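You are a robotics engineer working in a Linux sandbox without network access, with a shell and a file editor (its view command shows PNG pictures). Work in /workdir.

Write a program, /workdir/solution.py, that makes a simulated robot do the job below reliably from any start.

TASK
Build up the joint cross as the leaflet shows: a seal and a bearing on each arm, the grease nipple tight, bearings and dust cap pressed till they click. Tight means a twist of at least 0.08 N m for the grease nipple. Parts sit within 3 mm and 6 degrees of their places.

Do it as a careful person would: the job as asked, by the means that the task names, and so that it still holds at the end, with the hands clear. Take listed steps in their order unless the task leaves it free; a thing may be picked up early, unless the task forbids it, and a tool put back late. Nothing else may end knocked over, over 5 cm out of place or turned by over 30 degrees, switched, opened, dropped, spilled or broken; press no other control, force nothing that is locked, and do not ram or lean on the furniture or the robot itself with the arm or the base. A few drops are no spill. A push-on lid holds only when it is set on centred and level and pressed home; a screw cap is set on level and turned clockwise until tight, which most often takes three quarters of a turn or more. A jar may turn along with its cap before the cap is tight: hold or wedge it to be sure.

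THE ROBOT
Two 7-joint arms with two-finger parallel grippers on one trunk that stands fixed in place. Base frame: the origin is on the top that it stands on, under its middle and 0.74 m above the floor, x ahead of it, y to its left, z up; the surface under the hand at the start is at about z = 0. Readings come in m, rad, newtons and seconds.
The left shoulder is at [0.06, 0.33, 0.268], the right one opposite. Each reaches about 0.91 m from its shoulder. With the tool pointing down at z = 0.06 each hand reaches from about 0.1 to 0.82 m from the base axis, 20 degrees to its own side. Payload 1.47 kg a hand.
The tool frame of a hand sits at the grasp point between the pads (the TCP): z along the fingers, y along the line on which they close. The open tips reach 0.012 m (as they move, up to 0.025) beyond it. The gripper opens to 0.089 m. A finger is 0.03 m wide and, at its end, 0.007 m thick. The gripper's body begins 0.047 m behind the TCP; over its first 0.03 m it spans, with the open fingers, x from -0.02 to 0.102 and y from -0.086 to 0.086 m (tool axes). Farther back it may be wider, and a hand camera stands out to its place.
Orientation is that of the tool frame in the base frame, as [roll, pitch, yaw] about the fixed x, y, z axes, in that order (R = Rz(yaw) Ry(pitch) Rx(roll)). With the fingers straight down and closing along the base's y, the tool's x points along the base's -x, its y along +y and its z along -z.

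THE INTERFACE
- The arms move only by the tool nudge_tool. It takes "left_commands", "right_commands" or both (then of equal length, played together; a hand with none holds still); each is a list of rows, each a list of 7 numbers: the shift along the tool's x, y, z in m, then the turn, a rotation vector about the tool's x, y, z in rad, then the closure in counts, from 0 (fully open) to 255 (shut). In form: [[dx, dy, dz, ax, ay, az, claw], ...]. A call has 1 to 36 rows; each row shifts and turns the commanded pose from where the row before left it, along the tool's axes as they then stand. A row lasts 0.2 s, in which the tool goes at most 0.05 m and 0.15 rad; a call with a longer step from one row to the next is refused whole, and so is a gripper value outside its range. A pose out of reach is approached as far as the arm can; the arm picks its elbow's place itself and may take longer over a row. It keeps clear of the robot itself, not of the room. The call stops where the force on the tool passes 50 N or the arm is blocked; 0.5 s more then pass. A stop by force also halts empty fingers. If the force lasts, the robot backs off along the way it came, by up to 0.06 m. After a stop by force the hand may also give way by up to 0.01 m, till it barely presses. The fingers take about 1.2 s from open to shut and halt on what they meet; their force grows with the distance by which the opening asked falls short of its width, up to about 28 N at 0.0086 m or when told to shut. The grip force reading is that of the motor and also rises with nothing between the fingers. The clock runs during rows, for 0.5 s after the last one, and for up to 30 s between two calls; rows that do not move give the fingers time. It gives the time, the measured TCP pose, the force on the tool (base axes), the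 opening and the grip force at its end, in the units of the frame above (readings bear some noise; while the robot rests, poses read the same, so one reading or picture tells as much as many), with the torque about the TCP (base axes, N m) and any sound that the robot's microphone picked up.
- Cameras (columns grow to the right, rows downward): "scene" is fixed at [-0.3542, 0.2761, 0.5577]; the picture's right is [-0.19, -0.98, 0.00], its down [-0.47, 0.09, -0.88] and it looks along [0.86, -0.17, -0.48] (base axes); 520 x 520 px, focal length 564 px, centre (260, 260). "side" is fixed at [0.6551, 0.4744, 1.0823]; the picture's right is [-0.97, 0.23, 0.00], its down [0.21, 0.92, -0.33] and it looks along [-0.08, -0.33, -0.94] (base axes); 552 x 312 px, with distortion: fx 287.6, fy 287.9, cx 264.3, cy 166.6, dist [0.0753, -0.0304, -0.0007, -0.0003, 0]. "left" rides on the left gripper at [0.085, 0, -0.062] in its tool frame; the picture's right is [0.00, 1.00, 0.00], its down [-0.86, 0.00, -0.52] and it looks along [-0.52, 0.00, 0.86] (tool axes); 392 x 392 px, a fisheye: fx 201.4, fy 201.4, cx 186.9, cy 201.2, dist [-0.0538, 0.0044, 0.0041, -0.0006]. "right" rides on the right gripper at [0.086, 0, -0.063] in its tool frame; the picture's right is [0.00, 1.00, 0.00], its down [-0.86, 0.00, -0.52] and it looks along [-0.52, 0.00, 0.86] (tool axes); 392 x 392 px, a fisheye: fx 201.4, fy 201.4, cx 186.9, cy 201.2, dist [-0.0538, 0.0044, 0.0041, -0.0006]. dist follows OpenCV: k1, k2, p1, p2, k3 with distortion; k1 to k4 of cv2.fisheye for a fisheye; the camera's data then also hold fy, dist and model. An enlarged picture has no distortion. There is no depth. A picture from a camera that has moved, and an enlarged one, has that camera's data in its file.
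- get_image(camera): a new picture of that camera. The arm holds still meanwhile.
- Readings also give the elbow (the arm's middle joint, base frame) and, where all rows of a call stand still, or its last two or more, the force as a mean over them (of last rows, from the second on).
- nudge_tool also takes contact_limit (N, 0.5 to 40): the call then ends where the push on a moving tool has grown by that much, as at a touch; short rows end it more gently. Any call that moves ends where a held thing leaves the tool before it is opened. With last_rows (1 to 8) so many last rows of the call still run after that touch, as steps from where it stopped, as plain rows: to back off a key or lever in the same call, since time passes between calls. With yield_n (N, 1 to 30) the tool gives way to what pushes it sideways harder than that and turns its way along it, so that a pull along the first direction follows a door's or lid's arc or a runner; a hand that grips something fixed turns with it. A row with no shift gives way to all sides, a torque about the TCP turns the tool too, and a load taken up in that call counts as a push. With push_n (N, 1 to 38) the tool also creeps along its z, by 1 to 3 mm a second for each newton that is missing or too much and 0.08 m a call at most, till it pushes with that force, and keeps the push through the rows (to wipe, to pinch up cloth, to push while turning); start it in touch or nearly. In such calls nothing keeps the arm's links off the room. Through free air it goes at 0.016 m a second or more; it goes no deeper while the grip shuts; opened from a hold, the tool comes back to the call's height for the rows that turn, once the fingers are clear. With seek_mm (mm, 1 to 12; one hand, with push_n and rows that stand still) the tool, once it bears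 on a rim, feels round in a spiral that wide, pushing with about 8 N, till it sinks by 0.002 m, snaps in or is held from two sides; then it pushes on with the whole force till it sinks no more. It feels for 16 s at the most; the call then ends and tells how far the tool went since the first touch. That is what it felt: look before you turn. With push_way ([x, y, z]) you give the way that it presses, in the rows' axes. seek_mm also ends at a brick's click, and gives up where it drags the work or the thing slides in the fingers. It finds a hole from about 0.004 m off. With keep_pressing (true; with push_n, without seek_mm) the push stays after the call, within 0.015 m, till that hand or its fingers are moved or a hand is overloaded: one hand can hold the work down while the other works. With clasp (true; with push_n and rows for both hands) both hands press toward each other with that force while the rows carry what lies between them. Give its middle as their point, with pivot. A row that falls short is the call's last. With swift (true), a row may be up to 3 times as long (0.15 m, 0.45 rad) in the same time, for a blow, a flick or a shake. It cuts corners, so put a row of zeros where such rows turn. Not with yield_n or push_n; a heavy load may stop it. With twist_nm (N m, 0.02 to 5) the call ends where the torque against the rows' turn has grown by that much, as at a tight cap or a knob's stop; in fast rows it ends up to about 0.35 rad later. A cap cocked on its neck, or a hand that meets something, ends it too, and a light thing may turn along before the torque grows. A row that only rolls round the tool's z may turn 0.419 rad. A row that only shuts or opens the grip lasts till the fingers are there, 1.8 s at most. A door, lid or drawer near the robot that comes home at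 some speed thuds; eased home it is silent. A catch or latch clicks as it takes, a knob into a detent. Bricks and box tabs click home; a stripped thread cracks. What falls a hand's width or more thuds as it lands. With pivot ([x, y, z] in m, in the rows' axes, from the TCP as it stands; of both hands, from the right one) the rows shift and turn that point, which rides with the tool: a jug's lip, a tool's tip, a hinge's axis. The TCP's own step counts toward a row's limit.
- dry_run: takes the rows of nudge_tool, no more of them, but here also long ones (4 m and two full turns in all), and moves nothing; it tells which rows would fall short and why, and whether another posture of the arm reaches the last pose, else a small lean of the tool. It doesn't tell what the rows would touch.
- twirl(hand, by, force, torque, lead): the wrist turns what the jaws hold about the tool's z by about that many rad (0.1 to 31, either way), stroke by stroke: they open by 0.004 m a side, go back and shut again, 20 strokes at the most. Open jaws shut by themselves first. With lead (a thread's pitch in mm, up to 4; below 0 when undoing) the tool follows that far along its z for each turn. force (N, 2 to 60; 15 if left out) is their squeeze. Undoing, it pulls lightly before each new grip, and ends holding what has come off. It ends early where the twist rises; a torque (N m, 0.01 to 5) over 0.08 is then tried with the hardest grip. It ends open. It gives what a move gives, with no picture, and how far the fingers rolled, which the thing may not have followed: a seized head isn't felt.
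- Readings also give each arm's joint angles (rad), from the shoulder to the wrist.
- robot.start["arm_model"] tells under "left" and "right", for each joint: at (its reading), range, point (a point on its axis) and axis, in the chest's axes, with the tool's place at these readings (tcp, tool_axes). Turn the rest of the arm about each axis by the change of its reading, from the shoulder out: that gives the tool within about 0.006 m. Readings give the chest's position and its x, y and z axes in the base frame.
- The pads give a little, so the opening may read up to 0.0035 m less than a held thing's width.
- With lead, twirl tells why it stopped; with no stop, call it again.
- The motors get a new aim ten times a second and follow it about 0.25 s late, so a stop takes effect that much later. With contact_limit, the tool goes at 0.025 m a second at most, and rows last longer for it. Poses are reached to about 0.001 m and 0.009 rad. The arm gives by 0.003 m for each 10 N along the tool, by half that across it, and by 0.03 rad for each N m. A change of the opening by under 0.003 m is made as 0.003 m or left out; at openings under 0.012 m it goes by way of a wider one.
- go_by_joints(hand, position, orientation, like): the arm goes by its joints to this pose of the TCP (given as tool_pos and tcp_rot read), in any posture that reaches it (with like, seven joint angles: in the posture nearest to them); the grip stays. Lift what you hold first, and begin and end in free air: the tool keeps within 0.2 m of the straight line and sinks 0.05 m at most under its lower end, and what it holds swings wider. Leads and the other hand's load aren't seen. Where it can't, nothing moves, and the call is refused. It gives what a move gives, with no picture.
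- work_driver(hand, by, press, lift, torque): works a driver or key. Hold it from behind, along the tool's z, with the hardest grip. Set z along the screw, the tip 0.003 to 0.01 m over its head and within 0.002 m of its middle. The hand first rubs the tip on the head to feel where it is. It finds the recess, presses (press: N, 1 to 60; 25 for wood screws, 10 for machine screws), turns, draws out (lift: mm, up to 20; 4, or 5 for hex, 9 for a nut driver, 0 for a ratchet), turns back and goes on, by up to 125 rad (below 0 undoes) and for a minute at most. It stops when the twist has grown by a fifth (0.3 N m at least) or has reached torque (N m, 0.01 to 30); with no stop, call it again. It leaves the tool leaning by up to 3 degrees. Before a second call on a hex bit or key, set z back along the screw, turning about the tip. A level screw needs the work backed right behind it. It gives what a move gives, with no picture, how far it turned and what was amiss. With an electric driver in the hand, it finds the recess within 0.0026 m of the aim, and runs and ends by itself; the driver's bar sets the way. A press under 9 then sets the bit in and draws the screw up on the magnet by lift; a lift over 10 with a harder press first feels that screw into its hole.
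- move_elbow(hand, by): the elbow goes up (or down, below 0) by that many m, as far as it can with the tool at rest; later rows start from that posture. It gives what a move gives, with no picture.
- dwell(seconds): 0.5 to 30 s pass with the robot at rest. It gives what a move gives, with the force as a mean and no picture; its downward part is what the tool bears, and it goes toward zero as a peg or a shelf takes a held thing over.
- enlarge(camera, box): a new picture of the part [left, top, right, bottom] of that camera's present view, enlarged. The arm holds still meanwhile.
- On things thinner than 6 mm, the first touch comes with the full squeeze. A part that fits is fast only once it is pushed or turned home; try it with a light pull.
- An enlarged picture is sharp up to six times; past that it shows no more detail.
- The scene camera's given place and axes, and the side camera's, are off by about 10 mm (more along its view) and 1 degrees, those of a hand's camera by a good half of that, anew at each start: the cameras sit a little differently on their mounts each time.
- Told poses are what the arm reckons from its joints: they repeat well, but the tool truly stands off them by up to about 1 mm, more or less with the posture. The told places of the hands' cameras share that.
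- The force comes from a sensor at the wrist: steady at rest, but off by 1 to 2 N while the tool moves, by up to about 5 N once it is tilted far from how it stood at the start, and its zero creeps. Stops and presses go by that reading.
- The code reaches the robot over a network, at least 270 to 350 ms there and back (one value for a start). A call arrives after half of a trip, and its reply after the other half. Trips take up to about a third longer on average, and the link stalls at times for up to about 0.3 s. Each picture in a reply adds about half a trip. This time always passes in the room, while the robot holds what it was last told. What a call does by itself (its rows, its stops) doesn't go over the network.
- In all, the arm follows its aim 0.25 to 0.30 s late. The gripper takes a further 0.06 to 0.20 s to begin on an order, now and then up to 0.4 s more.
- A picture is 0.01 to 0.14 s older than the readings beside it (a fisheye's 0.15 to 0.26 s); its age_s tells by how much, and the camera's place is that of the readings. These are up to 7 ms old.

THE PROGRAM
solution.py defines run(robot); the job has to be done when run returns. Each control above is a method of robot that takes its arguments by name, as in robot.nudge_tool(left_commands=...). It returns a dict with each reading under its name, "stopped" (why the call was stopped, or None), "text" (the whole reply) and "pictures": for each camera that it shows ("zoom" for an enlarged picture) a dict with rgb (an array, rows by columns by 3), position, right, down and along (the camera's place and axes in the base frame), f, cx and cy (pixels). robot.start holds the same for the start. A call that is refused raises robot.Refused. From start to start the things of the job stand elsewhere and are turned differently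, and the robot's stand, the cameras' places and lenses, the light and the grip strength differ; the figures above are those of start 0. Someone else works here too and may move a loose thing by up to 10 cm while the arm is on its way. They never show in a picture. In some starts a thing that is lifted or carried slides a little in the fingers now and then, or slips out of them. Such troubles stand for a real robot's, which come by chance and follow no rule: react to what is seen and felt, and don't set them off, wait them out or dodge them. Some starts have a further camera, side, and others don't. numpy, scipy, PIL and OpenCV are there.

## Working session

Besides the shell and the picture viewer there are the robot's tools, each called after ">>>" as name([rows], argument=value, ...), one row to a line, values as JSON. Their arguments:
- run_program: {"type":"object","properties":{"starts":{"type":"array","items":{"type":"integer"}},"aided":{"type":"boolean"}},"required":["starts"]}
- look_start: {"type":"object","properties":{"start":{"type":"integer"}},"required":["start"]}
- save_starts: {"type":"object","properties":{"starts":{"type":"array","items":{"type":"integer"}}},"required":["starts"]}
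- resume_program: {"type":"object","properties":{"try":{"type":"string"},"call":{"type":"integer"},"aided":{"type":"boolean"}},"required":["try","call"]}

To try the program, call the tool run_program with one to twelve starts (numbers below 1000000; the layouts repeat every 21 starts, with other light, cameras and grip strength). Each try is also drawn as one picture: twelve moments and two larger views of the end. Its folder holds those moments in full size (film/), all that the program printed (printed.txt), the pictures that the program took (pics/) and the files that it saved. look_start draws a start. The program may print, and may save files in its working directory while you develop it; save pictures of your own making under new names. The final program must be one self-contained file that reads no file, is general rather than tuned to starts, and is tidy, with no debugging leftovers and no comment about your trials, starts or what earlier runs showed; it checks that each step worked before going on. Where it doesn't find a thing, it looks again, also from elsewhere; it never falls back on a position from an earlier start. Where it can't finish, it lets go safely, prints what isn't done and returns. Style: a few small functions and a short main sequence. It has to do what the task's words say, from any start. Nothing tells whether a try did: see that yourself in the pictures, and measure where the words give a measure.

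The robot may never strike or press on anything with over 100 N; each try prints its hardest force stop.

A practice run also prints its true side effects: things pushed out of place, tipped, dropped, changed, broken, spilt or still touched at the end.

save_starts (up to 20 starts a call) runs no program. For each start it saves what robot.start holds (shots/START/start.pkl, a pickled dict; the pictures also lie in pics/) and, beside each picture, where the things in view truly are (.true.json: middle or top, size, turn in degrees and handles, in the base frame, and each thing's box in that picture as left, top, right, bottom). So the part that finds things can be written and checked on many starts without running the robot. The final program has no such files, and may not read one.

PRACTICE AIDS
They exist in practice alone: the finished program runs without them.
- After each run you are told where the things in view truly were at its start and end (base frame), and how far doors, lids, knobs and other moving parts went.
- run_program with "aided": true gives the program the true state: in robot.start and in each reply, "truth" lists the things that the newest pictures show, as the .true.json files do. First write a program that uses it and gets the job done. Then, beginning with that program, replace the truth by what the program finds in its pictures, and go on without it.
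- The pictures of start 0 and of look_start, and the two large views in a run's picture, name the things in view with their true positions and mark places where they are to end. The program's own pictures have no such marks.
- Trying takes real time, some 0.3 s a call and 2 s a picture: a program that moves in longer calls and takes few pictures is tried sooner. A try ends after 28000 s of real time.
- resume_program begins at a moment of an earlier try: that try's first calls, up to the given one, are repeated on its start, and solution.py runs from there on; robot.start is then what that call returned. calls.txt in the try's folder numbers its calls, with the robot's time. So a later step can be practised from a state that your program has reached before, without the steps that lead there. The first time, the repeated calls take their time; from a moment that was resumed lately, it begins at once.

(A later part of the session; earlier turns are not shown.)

View /workdir/dev/t.png

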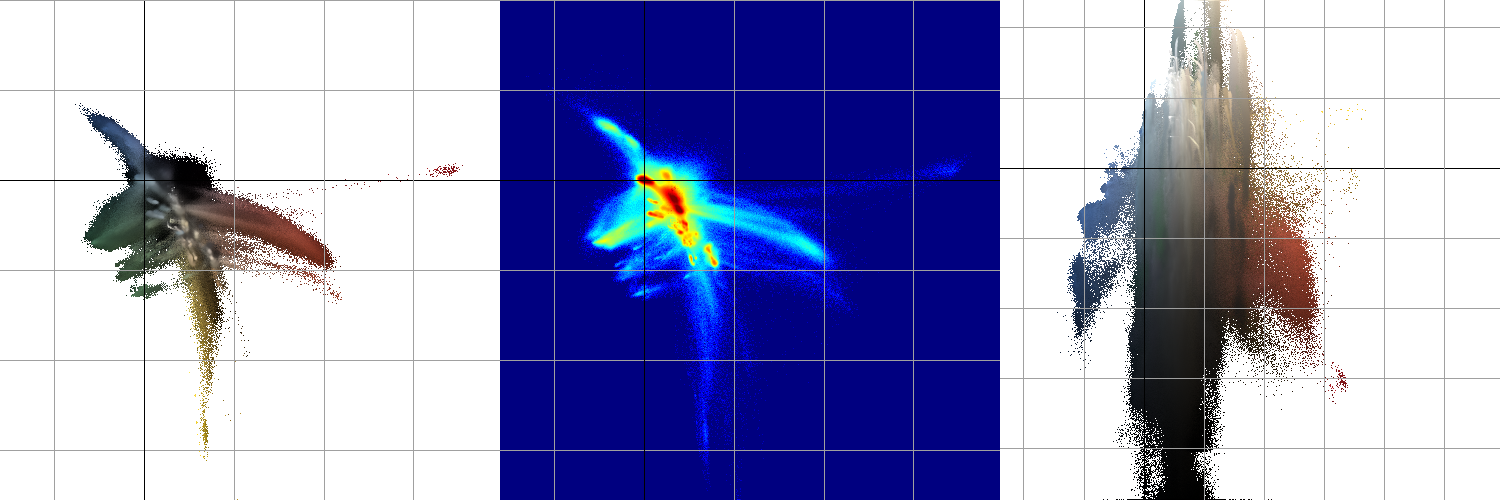

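```bash
cd /workdir; ls; ls dev runs shots
```

```text
dev
pics
runs
shots
solution.py
start0
dev:
base0.py
capfit.py
caps.py
carve.py
col.py
e1.py
e2.py
e3.py
e4.py
fit0.py
geo2.py
geo3.py
geo_cross.py
kin0.py
m0.png
m12.png
m16.png
m4.png
m8.png
mont.py
mont2.py
quiet.py
room0.py
side.png
t.png
tile.py

runs:
002_start3
003_start0
004_start0
005_start0
006_start0
007_start0

shots:
0
1
10
11
12
13
14
15
16
17
18
19
2
3
4
5
6
7
8
9
```

```bash
cd /workdir; cat dev/base0.py dev/kin0.py dev/quiet.py; cat dev/e4.py
```

```text
import numpy as np, cv2, pickle, time
from scipy.spatial.transform import Rotation as Rot
np.set_printoptions(precision=4,suppress=True,linewidth=160)
UP=np.array([0,0,1.])
def rv(v): return Rot.from_rotvec(v).as_matrix()
def down(yaw):
    """tool z down, tool x (camera side) at heading yaw"""
    c,s=np.cos(yaw),np.sin(yaw)
    return np.array([[c,s,0],[s,-c,0],[0,0,-1.]])
class H:
    def __init__(s,robot,side):
        s.r=robot; s.side=side; s.claw=0; s.take(robot.start); s.log=[]
    def take(s,r):
        if s.side+'_tool_pos' in r:
            s.p=np.array(r[s.side+'_tool_pos']); s.R=Rot.from_euler('xyz',r[s.side+'_tcp_rot']).as_matrix()
            s.F=np.array(r[s.side+'_wrist_force']); s.T=np.array(r[s.side+'_wrist_torque']); s.w=r[s.side+'_grip_width']; s.q=np.array(r[s.side+'_joint angles']); s.gf=r[s.side+'_grip_force']
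        s.last=r
        return r
    def rows(s,p,R,step=0.045,turn=0.14,p0=None,R0=None):
        p0=s.p if p0 is None else p0; R0=s.R if R0 is None else R0
        d=np.array(p)-p0; w=Rot.from_matrix(R0.T@R).as_rotvec()
        n=max(1,int(np.ceil(max(np.linalg.norm(d)/step,np.linalg.norm(w)/turn))))
        return [[*((R0@rv(w*i/n)).T@d/n),*(w/n),s.claw] for i in range(n)]
    def nudge(s,rows,**kw):
        rows=[[float(x) for x in r[:6]]+[int(r[6])] for r in rows]
        return s.take(s.r.nudge_tool(**{s.side+'_commands':rows},**kw))
    def move(s,p,R=None,step=0.045,turn=0.14,**kw):
        R=s.R if R is None else R
        rows=s.rows(p,R,step,turn)
        for i in range(0,len(rows),36):
            r=s.nudge(rows[i:i+36],**kw)
            if r['stopped']: break
        s.say('move',((np.array(p)-s.p)*1000).round(1).tolist())
        return r
    def grip(s,claw):
        s.claw=claw
        r=s.nudge([[0]*6+[claw]]); s.say('grip',claw); return r
    def say(s,*a):
        r=s.last
        std=('stopped','text','t','truth','pictures')
        extra={k:v for k,v in r.items() if k not in std and not k.startswith(('left_','right_','chest','left joints','right joints'))}
        print(f"[{r.get('t')}]",*a,'| p',s.p,'F',s.F.round(1).tolist(),'w',s.w,'gf',s.gf,r['stopped'] or '',extra or '',list(r.get('pictures',{})) or '')
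    def joints(s,p,R,like=None):
        kw={} if like is None else dict(like=[float(x) for x in like])
        r=s.take(s.r.go_by_joints(hand=s.side,position=[float(x) for x in p],orientation=[float(x) for x in Rot.from_matrix(R).as_euler('xyz')],**kw))
        s.say('joints',np.array(p)-s.p,s.q); return r
    def pic(s):
        r=s.r.get_image(camera=s.side); pc=r['pictures'][s.side]; pc['tp']=s.p; pc['tR']=s.R; pc['q']=s.q; s.log.append(pc); return pc
    def pix(s,X):
        Rc=s.R@np.array([[0,1,0],[-0.8557,0,-0.5175],[-0.5175,0,0.8557]]).T
        v=Rc.T@(np.array(X)-(s.p+s.R@[0.0855,0,-0.0625]))
        r=np.hypot(v[0],v[1]); th=np.arctan2(r,v[2]); td=th*(1-0.0538*th**2+0.0044*th**4+0.0041*th**6-0.0006*th**8)
        return np.array([186.9,201.2])+201.4*td*v[:2]/max(r,1e-9),np.linalg.norm(v)
    def zoom(s,X,rad):
        u,d=s.pix(X); h=max(201.4*rad/d,20)
        r=s.r.enlarge(camera=s.side,box=[int(round(x)) for x in np.clip([u[0]-h,u[1]-h,u[0]+h,u[1]+h],0,392)])
        pc=r['pictures']['zoom']; pc['tp']=s.p; pc['tR']=s.R; pc['q']=s.q; s.log.append(pc); return pc
    def view(s,X,dist,yaw,lean=0.):
        """pose whose camera looks at X from dist, camera side at heading yaw, view leaning from the vertical"""
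        R=down(yaw)@rv([0,0.5439-lean,0])
        along=R@[-0.5175,0,0.8557]
        return np.array(X)-dist*along-R@[0.0855,0,-0.0625],R
def truth(r,name):
    return [t for t in r.get('truth',[]) if name in t['name']]
def zoomfix(robot,cam,X,rad):
    p=robot.start['pictures'][cam]
    v=np.array([p['right'],p['down'],p['along']])@(np.array(X)-p['position'])
    u=np.array([p['cx'],p['cy']])+p['f']*v[:2]/v[2]; h=p['f']*rad/v[2]
    return robot.enlarge(camera=cam,box=[int(x) for x in np.clip([u[0]-h,u[1]-h,u[0]+h,u[1]+h],0,519)])
class Kin:
    def __init__(s,start,side):
        m=start['arm_model'][side]; c=np.array(start['chest position'])
        s.at=np.array(m['at']); s.lim=np.array(m['range']); s.pt=np.array(m['point'])+c
        s.ax=np.array(m['axis']); s.ax/=np.linalg.norm(s.ax,axis=1)[:,None]
        s.tcp=np.array(m['tcp'])+c; u,_,v=np.linalg.svd(np.array(m['tool_axes']).T); s.R0=u@v
    def frames(s,q):
        R=np.eye(3); t=np.zeros(3); out=[]
        for i in range(7):
            Ri=rv(s.ax[i]*(q[i]-s.at[i])); t=t+R@(s.pt[i]-Ri@s.pt[i]); R=R@Ri; out.append((R,t))
        return out
    def fk(s,q):
        R,t=s.frames(q)[-1]; return R@s.tcp+t,R@s.R0
    def ik(s,p,R,q0,w=np.array([1,1,.02,1,1,1,1.])):
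        q=np.array(q0,float)
        for it in range(200):
            fr=s.frames(q); pp,RR=fr[-1][0]@s.tcp+fr[-1][1],fr[-1][0]@s.R0
            e=np.r_[p-pp,Rot.from_matrix(R@RR.T).as_rotvec()*.3]
            if np.linalg.norm(e)<1e-6: break
            J=np.array([np.r_[np.cross(F@a,pp-(F@c+t)),F@a*.3] for (F,t),a,c in zip(fr,s.ax,s.pt)]).T*w
            d=w*(J.T@np.linalg.solve(J@J.T+1e-5*np.eye(6),e)); d*=min(1,.3/abs(d).max())
            q=np.clip(q+d,s.lim[:,0]+.02,s.lim[:,1]-.02)
        return q,np.linalg.norm(e)
def goto(h,k,p,R,q0=None):
    best=None
    for dq in (0,2,-2,4,-4):
        qq=np.array(h.q if q0 is None else q0,float); qq[2]=0; qq[4]=0; qq[6]=np.clip(qq[6]+dq,-3,3)
        q,e=k.ik(np.array(p),R,qq)
        if best is None or e<best[1]-1e-5: best=(q,e)

    return h.joints(p,R,best[0])

def _quiet(run):
    def f(robot):
        try: run(robot)
        finally: print("\n"*1500)
    return f
run=_quiet(run)
C=np.array([0.3689,0.0451,0.0786])
def still(L,n=3,**kw):
    return L.nudge([[0]*6+[L.claw]]*n,**kw)
def hand(robot,box=(110,170,265,325)):
    robot.enlarge(camera='left',box=list(box))
def rel(L,name,r=None):
    for t in truth(r or L.last,name):
        if np.linalg.norm(np.array(t['centre'])-L.p)<0.08: print('   truth',t['name'],t['centre'],t['size'],t['yaw'],t['tilt'],'in tool',L.R.T@(t['centre']-L.p))
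def run(robot):
    L=H(robot,'left'); K=Kin(robot.start,'left')
    S=np.array([0.5303,-0.0519,0.037]); B=np.array([0.554,-0.1231,0.0377]); y=np.radians(108)
    goto(L,K,S+[0,0,0.15],down(y)); L.grip(35)
    L.move(S+[0,0,0.012],down(y),step=0.02); still(L); hand(robot)
    for c in (80,90,100,110):
        L.grip(c); still(L); L.say('still'); hand(robot)
    L.move(S+[0,0,0.15],down(y),step=0.02); still(L); hand(robot); rel(L,'seal',robot.get_image(camera='left'))
    t=np.radians(-45); a=np.array([np.cos(t),np.sin(t),0]); R=down(t+np.pi)
    goto(L,K,C+a*0.095+[0,0,0.1],R); L.move(C+a*0.09+[0,0,0.012],R,step=0.02); still(L); L.move(C+a*0.09+[0,0,0.012],R); hand(robot)
    for s in (0.078,0.07,0.06,0.054,0.051,0.049,0.047):
        L.move(C+a*s+[0,0,0.012],R,step=0.004,contact_limit=15); still(L); L.say('  s',(L.p-C)@a); 
        if s in (0.07,0.047): hand(robot); zoomfix(robot,'scene',C+a*0.05,0.07)
    L.grip(35); L.move(L.p+[0,0,0.1],R,step=0.02); rel(L,'seal',robot.get_image(camera='left')); L.zoom(C+a*0.05,0.05)
    goto(L,K,B+[0,0,0.15],down(y)); L.move(B+[0,0,0.012],down(y),step=0.02); still(L); hand(robot)
    L.grip(255); L.move(B+[0,0,0.15],down(y),step=0.02); still(L); hand(robot); rel(L,'bear',robot.get_image(camera='left'))
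    goto(L,K,C+a*0.105+[0,0,0.1],R); L.move(C+a*0.1+[0,0,0.012],R,step=0.02); still(L); L.move(C+a*0.1+[0,0,0.012],R); hand(robot)
    for s in (0.088,0.084,0.08,0.076,0.072,0.07,0.068,0.066,0.064,0.062):
        L.move(C+a*s+[0,0,0.012],R,step=0.004,contact_limit=25); still(L); L.say('  s',(L.p-C)@a); 
        if abs(L.F@a)>35: break
    hand(robot); zoomfix(robot,'scene',C+a*0.05,0.07)
    L.grip(35); L.move(L.p+[0,0,0.1],R,step=0.02); L.zoom(C+a*0.05,0.05)
```

```bash
cd /workdir; cat dev/fit0.py dev/room0.py dev/col.py dev/carve.py dev/geo3.py
```

```text
import numpy as np, cv2, pickle
from scipy.spatial.transform import Rotation as Rot
from scipy.optimize import least_squares
from scipy.ndimage import map_coordinates
np.set_printoptions(precision=4,suppress=True,linewidth=160)
def rv(v): return Rot.from_rotvec(v).as_matrix()
def proj(pc,X,m=np.zeros(6)):
    R=np.array([pc['right'],pc['down'],pc['along']]).T@rv(m[3:6]); p=pc['position']+pc['tR']@m[:3]
    v=(X-p)@R
    f=pc['f']*(1+(m[6] if len(m)>6 else 0))
    if pc.get('model')=='fisheye':
        r=np.hypot(v[:,0],v[:,1]); th=np.arctan2(r,v[:,2]); k=pc['dist']
        td=th*(1+k[0]*th**2+k[1]*th**4+k[2]*th**6+k[3]*th**8)
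        return np.array([pc['cx'],pc['cy']])+f*(td/r)[:,None]*v[:,:2]-0.5
    return np.array([pc['cx'],pc['cy']])+f*v[:,:2]/v[:,2:]-0.5
def campos(pc,m): return pc['position']+pc['tR']@m[:3]
def basis(a):
    a=np.array(a,float); u=np.cross(a,[0.3,0.1,0.9] if abs(a[2])<.9 else [1,0,0]); u/=np.linalg.norm(u); return u,np.cross(a,u)
def circle(c,a,r,n=48):
    u,v=basis(a); t=np.arange(n)*2*np.pi/n
    d=np.outer(np.cos(t),u)+np.outer(np.sin(t),v)
    return np.array(c)+r*d,np.cross(a,d)
def line(p,q,n=12):
    p,q=np.array(p,float),np.array(q,float); t=(np.arange(n)+.5)/n
    return p+np.outer(t,q-p),np.tile((q-p)/np.linalg.norm(q-p),(n,1))
def limbs(c,a,r,s0,s1,eye,n=8):
    a=np.array(a,float); d=eye-c; d=d-a*(d@a); D=np.linalg.norm(d); d/=D; e=np.cross(a,d); k=min(r/D,1)
    return [line(c+o+a*s0,c+o+a*s1,n) for o in (r*(k*d+sg*np.sqrt(1-k*k)*e) for sg in (1,-1))]
def sdf(solids,P):
    out=np.full(P.shape[:-1],1.)
    for k,c,*a in solids:
        d=P-c
        if k=='s': s=np.linalg.norm(d,axis=-1)-a[0]
        elif k=='c':
            z=d@a[0]; s=np.maximum(np.sqrt(np.maximum((d*d).sum(-1)-z*z,0))-a[1],np.maximum(a[2]-z,z-a[3]))
        elif k=='t':
            z=d@a[0]; rr=np.sqrt(np.maximum((d*d).sum(-1)-z*z,0)); s=np.maximum(np.maximum(rr-a[1],a[4]-rr),np.maximum(a[2]-z,z-a[3]))
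        else: s=(np.abs(d)-a[0]).max(-1)
        out=np.minimum(out,s)
    return out
def visible(solids,P,eye,tol=0.0003):
    d=eye-P; d/=np.linalg.norm(d,axis=1)[:,None]
    t=np.r_[0.001,0.002,np.arange(0.004,0.16,0.003)]
    return (sdf(solids,P[:,None]+d[:,None]*t[:,None])>-tol).all(1)
def search(img,u,n,k):
    s=np.arange(-k-1,k+1.01,.5); t=np.c_[-n[:,1],n[:,0]]
    prof=0
    for o in (-1.5,0,1.5):
        pts=u[:,None]+n[:,None]*s[:,None]+o*t[:,None]
        prof=prof+cv2.remap(img,pts[...,0].astype('f4'),pts[...,1].astype('f4'),cv2.INTER_LINEAR,borderMode=cv2.BORDER_REPLICATE)
    g=np.linalg.norm(prof[:,2:]-prof[:,:-2],axis=2)/3; s=s[1:-1]
    pk=(g[:,1:-1]>=g[:,2:])&(g[:,1:-1]>=g[:,:-2])
    i=np.argmax(pk*g[:,1:-1]*np.exp(-.5*(s[1:-1]/(k*.7))**2),1)+1; j=np.arange(len(u))
    a,b,c=g[j,i-1],g[j,i],g[j,i+1]
    return s[i]+.25*(a-c)/np.minimum(a-2*b+c,-1e-6),b*pk[j,i-1]
def prep(pc): 
    if 'img' not in pc: pc['img']=cv2.GaussianBlur(pc['rgb'].astype('f4'),(0,0),0.7)
    return pc['img']
def fit(views,model,x0,prior,ks=(8,5,3,2,2),mount=None,verbose=True):
    """model(x,pc)-> P,T,vis(callable),labels ; x[:7] mount"""
    x=np.array(x0,float); prior=np.array(prior,float); free=np.nonzero(prior>0)[0]
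    for k in ks:
        obs=[]
        for pc in views:
            P,T,vis,lab=model(x,pc); ok=vis()
            u=proj(pc,P,x[:7]); t=proj(pc,P+T*1e-4,x[:7])-u; tl=np.linalg.norm(t,axis=1); t/=tl[:,None]+1e-12; n=np.c_[-t[:,1],t[:,0]]
            ok&=(u>4).all(1)&(u<np.array(pc['rgb'].shape[1::-1])-5).all(1)&(tl>0.25*tl.max())
            off,g=search(prep(pc),u,n,k); ok&=g>3
            obs.append((ok,(u+n*off[:,None])[ok],n[ok],np.minimum(g[ok]/15,1),lab[ok]))
        def res(y):
            z=x.copy(); z[free]=y
            return np.concatenate([((proj(pc,model(z,pc)[0][ok],z[:7])-u)*n).sum(1)*w for pc,(ok,u,n,w,_) in zip(views,obs)]+[(y-np.array(x0)[free])/prior[free]])
        r=least_squares(res,x[free],loss='cauchy',f_scale=max(.3,k/8),x_scale=prior[free],max_nfev=8)
        x[free]=r.x
    labs=np.concatenate([o[4] for o in obs]); rr=r.fun[:len(labs)]
    if verbose: print('median |res|',np.median(abs(rr)).round(3),{str(l):(int((labs==l).sum()),float(np.median(abs(rr[labs==l])).round(2))) for l in np.unique(labs)})
    return x,obs
def draw(views,model,x,out,n=4,s=1.15):
    ims=[]
    for pc in views:
        im=cv2.resize(pc['rgb'][:,:,::-1],None,fx=s,fy=s,interpolation=cv2.INTER_CUBIC)
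        P,T,vis,lab=model(x,pc)
        for u in (proj(pc,P[vis()],x[:7])+.5)*s-.5:
            if abs(u).max()<5000: cv2.circle(im,tuple(int(round(a*16)) for a in u),10,(255,0,255),-1,cv2.LINE_AA,4)
        ims.append(im)
    while len(ims)%n: ims.append(ims[0]*0)
    cv2.imwrite(out,np.vstack([np.hstack(ims[i:i+n]) for i in range(0,len(ims),n)]))
def pack(items):
    P=np.vstack([i[1][0] for i in items]); T=np.vstack([i[1][1] for i in items]); lab=np.concatenate([[i[0]]*len(i[1][0]) for i in items]); return P,T,lab
def finger_mask(pc,P,m,w=0.0887):
    """True where P is not hidden by own fingers"""
    a=np.arcsin((w/2+0.026-0.035)/0.055); tip=0.0591+0.055*np.cos(a)-0.15+0.061
    sol=[('b',np.array([0,s*(w/2+0.012),tip-0.04]),np.array([0.018,0.014,0.042])) for s in (1,-1)]+[('b',np.array([0,0,-0.1]),np.array([0.023,0.07,0.055]))]
    eye=pc['tR'].T@(campos(pc,m)-pc['tp']); Q=(P-pc['tp'])@pc['tR']; d=Q-eye; d/=np.linalg.norm(d,axis=1)[:,None]
    return (sdf(sol,eye+d[:,None]*np.arange(0.06,0.15,0.004)[:,None])>0).all(1)
import sys; sys.path.insert(0,'/workdir/dev')
from fit0 import *
def load(s): return pickle.load(open(f'/workdir/shots/{s}/start.pkl','rb'))
def pj(pc,X):
    v=(X-pc['position'])@np.array([pc['right'],pc['down'],pc['along']]).T
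    if pc.get('model')=='fisheye':
        r=np.hypot(v[...,0],v[...,1]); th=np.arctan2(r,v[...,2]); k=pc['dist']
        xy=(th*(1+k[0]*th**2+k[1]*th**4+k[2]*th**6+k[3]*th**8)/r)[...,None]*v[...,:2]; ok=th<1.05
    else:
        xy=v[...,:2]/v[...,2:]; r2=(xy**2).sum(-1); ok=(v[...,2]>0)&(r2<1.5)
        if 'dist' in pc: k=pc['dist']; xy=xy*(1+k[0]*r2+k[1]*r2**2)[...,None]
    u=np.array([pc['cx'],pc['cy']])+pc['f']*xy-.5
    u[~ok]=-100
    return u
if __name__=='__main__':
    rows=[]
    for s in (0,4,14):
        st=load(s); g=np.mgrid[1.5:-0.7:-0.005,1.1:-1.1:-0.005]; X=np.dstack([g[0],g[1],0*g[0]]); ims=[]
        for c,pc in st['pictures'].items():
            u=pj(pc,X).astype('f4'); im=cv2.remap(pc['rgb'][:,:,::-1],u[...,0],u[...,1],cv2.INTER_LINEAR)
            for k in np.arange(-1,1.6,.5):
                cv2.line(im,(0,int((1.5-k)*200)),(440,int((1.5-k)*200)),(0,255,255),1); cv2.line(im,(int((1.1-k)*200),0),(int((1.1-k)*200),440),(0,255,255),1)
            cv2.circle(im,(220,300),3,(0,0,255),-1)
            ims.append(im)
        rows.append(np.hstack(ims))
    cv2.imwrite('dev/t.png',np.vstack(rows))
import sys,json,glob; sys.path.insert(0,'/workdir/dev')
from room0 import *
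def things(s):
    d={}
    for f in sorted(glob.glob(f'/workdir/shots/{s}/pics/*.true.json')):
        for t in json.load(open(f))['things']: d[(t['name'],tuple(t['centre']))]=t
    return list(d.values())
def chroma(rgb):
    im=np.log(cv2.GaussianBlur(rgb.astype('f4'),(0,0),0.6)+8)
    return np.dstack([im[...,0]-im[...,1],im[...,2]-im[...,1],im[...,1]])
if __name__=='__main__':
    H=np.zeros((2,500,500,3)); N=np.zeros((2,500,500)); tt=[]
    for s in range(20):
        st=load(s)
        for c,pc in st['pictures'].items():
            ch=chroma(pc['rgb']); m=(ch[...,1]-ch[...,0]>0.2)&(ch[...,2]>4)
            T=np.median(ch[m],0); tt.append(T); d=ch-T
            for k,(a,b) in enumerate((((d[...,0]+.8)*180,(1-d[...,1])*180),((d[...,0]-d[...,1]+1.2)*120,(1.2-d[...,2])*140))):
                a=a.astype(int).clip(0,499); b=b.astype(int).clip(0,499)
                np.add.at(N[k],(b,a),1); np.add.at(H[k],(b,a),pc['rgb'][...,::-1])
    print(np.mean(tt,0),np.std(tt,0),np.min(tt,0),np.max(tt,0))
    ims=[]
    for k in range(2):
        im=H[k]/np.maximum(N[k],1)[...,None]; im[N[k]<3]=255
        d=cv2.applyColorMap((np.log1p(N[k])*24).clip(0,255).astype('u1'),cv2.COLORMAP_JET)
        for x in (im,d):
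            x=x.astype('u1')
            for g in np.arange(-3,3,.5):
                xx=int((g+.8)*180 if k==0 else (g+1.2)*120); yy=int((1-g)*180 if k==0 else (1.2-g)*140); c=(0,0,0) if g==0 else (160,160,160)
                cv2.line(x,(xx,0),(xx,500),c,1); cv2.line(x,(0,yy),(500,yy),c,1)
            ims.append(x)
    cv2.imwrite('dev/t.png',np.hstack(ims[:3]))
import sys; sys.path.insert(0,'/workdir/dev')
from room0 import *
exec(open('dev/kin0.py').read())
def dh(q,side):
    s=-1 if side=='left' else 1
    q=np.array(q)*[s,1,s,-1,s,1,s]+[0,0,0,np.pi,0,0,0]
    T=np.eye(4); T[:3,3]=[.06,-s*.33,0]; out=[]
    for (a,al,d),th in zip([(0,0,.268),(0,-90,0),(0,90,.293),(.0525,90,0),(.0775,90,.3425),(0,90,0),(.076,-90,.097)],q):
        A=np.eye(4); A[:3,:3]=rv([np.radians(al),0,0]); A[0,3]=a
        B=np.eye(4); B[:3,:3]=rv([0,0,th]); B[2,3]=d
        T=T@A@B; out.append(T)
    return out
if __name__=='__main__':
  st=load(0)
  for side in ('left','right'):
    K=Kin(st,side); F=dh(K.at,side)
    print(side,F[6][:3,3]+F[6][:3,2]*.15-K.tcp,(F[6][:3,:3].T@K.R0).round(3).tolist())
  views=[]
  for s in range(20):
    st=load(s)
    for c in ('scene','side'): views.append((st['pictures'][c],{h:dh(st[h+'_joint angles'],h) for h in ('left','right')}))
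  for pc in pickle.load(open('runs/004_start0/log.pkl','rb')):
    if 'cam' in pc: views.append((pc,{'left':dh(pc['q'],'left')}))
  g=np.arange(-0.2,0.2001,0.005); tiles=[]
  cen={0:[0,0,-.05],1:[0,-.1,0],2:[0,0,-.05],3:[0.03,-.1,0],4:[0,0,-.1],5:[0.03,0.03,0],6:[0,0,.03]}
  G=np.stack(np.meshgrid(g,g,g,indexing='ij'),-1).astype('f4')
  for i in range(7):
    n=np.zeros(G.shape[:3]); out=n.copy(); P=G+cen[i]
    for pc,Fs in views:
        im=pc['rgb'].astype('f4'); im=cv2.GaussianBlur(im,(0,0),1)
        free=((im[...,2]-im[...,0])>0.2*im[...,2])|(im.max(2)<(85 if i<6 else -1))
        for F in Fs.values():
            u=np.round(pj(pc,P@F[i][:3,:3].T+F[i][:3,3])).astype(int); h,w=free.shape
            ok=(u[...,0]>=0)&(u[...,0]<w)&(u[...,1]>=0)&(u[...,1]<h)
            n+=ok; out+=ok&free[u[...,1].clip(0,h-1),u[...,0].clip(0,w-1)]
    occ=1-np.clip(out/np.maximum(n,1)/0.25,0,1); occ[n<10]=0
    np.save(f'/tmp/occ{i}.npy',occ); col=[]
    for ax,(a,b) in ((2,(0,1)),(1,(0,2)),(0,(1,2))):
        im=cv2.resize((occ.max(ax).T*255).astype('u1'),(243,243),interpolation=cv2.INTER_NEAREST); im=cv2.cvtColor(im,cv2.COLOR_GRAY2BGR)
        for k in np.arange(-.4,.41,.05):
            x=int((k-cen[i][a]+.2025)*600); y=int((k-cen[i][b]+.2025)*600); c=(0,0,255) if abs(k)<1e-6 else (200,120,0)
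            cv2.line(im,(x,0),(x,243),c,1); cv2.line(im,(0,y),(243,y),c,1)
        cv2.putText(im,f"L{i+1} {'xyz'[a]}> {'xyz'[b]}v",(3,14),0,.5,(0,255,255),1); col.append(im)
    tiles.append(np.vstack(col))
  cv2.imwrite('dev/t.png',np.hstack(tiles))
import sys; sys.path.insert(0,'/workdir/dev')
from fit0 import *
log2=pickle.load(open('runs/006_start0/log.pkl','rb'))
pc=pickle.load(open('runs/004_start0/log.pkl','rb'))[1]; Rc=np.array([pc['right'],pc['down'],pc['along']]).T
Rm=pc['tR'].T@Rc; pm=pc['tR'].T@(pc['position']-pc['tp'])
for p in log2:
    p['position']=p['tp']+p['tR']@pm; p['right'],p['down'],p['along']=(p['tR']@Rm).T
m=[0.0081,-0.006,-0.012,0.0058,0.0141,0.,0]
print('mount',pm+m[:3],Rot.from_matrix(Rm@rv(m[3:6])).as_rotvec())
def seal(x,pc):
    c=x[7:10]; yaw,pit,ro,ri,h=x[10:]; a=rv([0,0,yaw])@rv([0,pit,0])@[1,0,0]; eye=campos(pc,x)
    sol=[('t',c,a,ro,-h,h,ri),('b',c*[1,1,0],np.array([.1,.1,.016]))]
    it=[('o',circle(c+a*s,a,ro)) for s in (h,-h)]+[('i',circle(c+a*s,a,ri)) for s in (h,-h)]+[('l',l) for l in limbs(c,a,ro,-h,h,eye,3)]
    P,T,lab=pack(it)
    return P,T,lambda:visible(sol,P,eye),lab
V=[p for p in log2 if p['tag']=='seal']
x,_=fit(V,seal,m+[0.532,-0.051,0.037,np.radians(108),0,0.029,0.0215,0.005],[0]*7+[.01]*3+[.1,.1,.003,.003,.003],ks=(12,8,5,3,2)); print(x[7:])
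draw(V[:4],seal,x,'/tmp/a.png')
def bear(x,pc):
    c=x[7:10]; yaw,pit,ro,ri,h,ch,g,gw=x[10:]; a=rv([0,0,yaw])@rv([0,pit,0])@[1,0,0]; eye=campos(pc,x)
    sol=[('c',c,a,ro,-h+ch,h-ch),('c',c,a,ro-ch,-h,h),('b',c*[1,1,0],np.array([.1,.1,.016]))]
    it=[('o',circle(c+a*s,a,ro)) for s in (h-ch,-h+ch)]+[('f',circle(c+a*s,a,ro-ch)) for s in (h,-h)]+[('i',circle(c+a*h,a,ri))]+[('l',l) for l in limbs(c,a,ro,-h+ch,h-ch,eye,8)]+[('g',circle(c+a*(g+s),a,ro)) for s in (gw,-gw)]
    P,T,lab=pack(it)
    return P,T,lambda:visible(sol,P,eye,0.0002),lab
V=[p for p in log2 if p['tag']=='bearing']
x,_=fit(V,bear,m+[0.555,-0.122,0.038,np.radians(108),0,0.0297,0.025,0.0135,0.001,-0.003,0.001],[0]*7+[.01]*3+[.1,.1,.003,.003,.003,.001,.003,.001],ks=(10,8,5,3,2)); print(x[7:])
draw(V[:4],bear,x,'/tmp/b.png')
def fing(x,pc):
    hw,tip0,th,gap,s1,t1=x[7:]; w=pc['w']
    a=np.arcsin((w/2+0.026-0.035)/0.055); tip=0.0591+0.055*np.cos(a)-0.15+tip0
    it=[]
    for s in (1,-1):
        y=s*(w/2+gap)
        it+=[('tip',line([-hw+.004,y,tip],[hw-.004,y,tip],8)),('near',line([hw,y+s*th,tip-.003],[hw,y+s*th,tip-s1+.001],6)),('far',line([-hw,y,tip-.004],[-hw,y,tip-.03],8))]
    P,T,lab=pack(it)
    return P@pc['tR'].T+pc['tp'],T@pc['tR'].T,lambda:np.ones(len(P),bool),lab
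V=[p for p in log2 if p['tag']=='finger']
x=np.array(m+[0.015,0.061,0.006,0,0.015,0.012])
draw(V[:4],fing,x,'/tmp/c.png')
cv2.imwrite('dev/t.png',np.vstack([cv2.imread(f'/tmp/{k}.png') for k in 'abc']))
```

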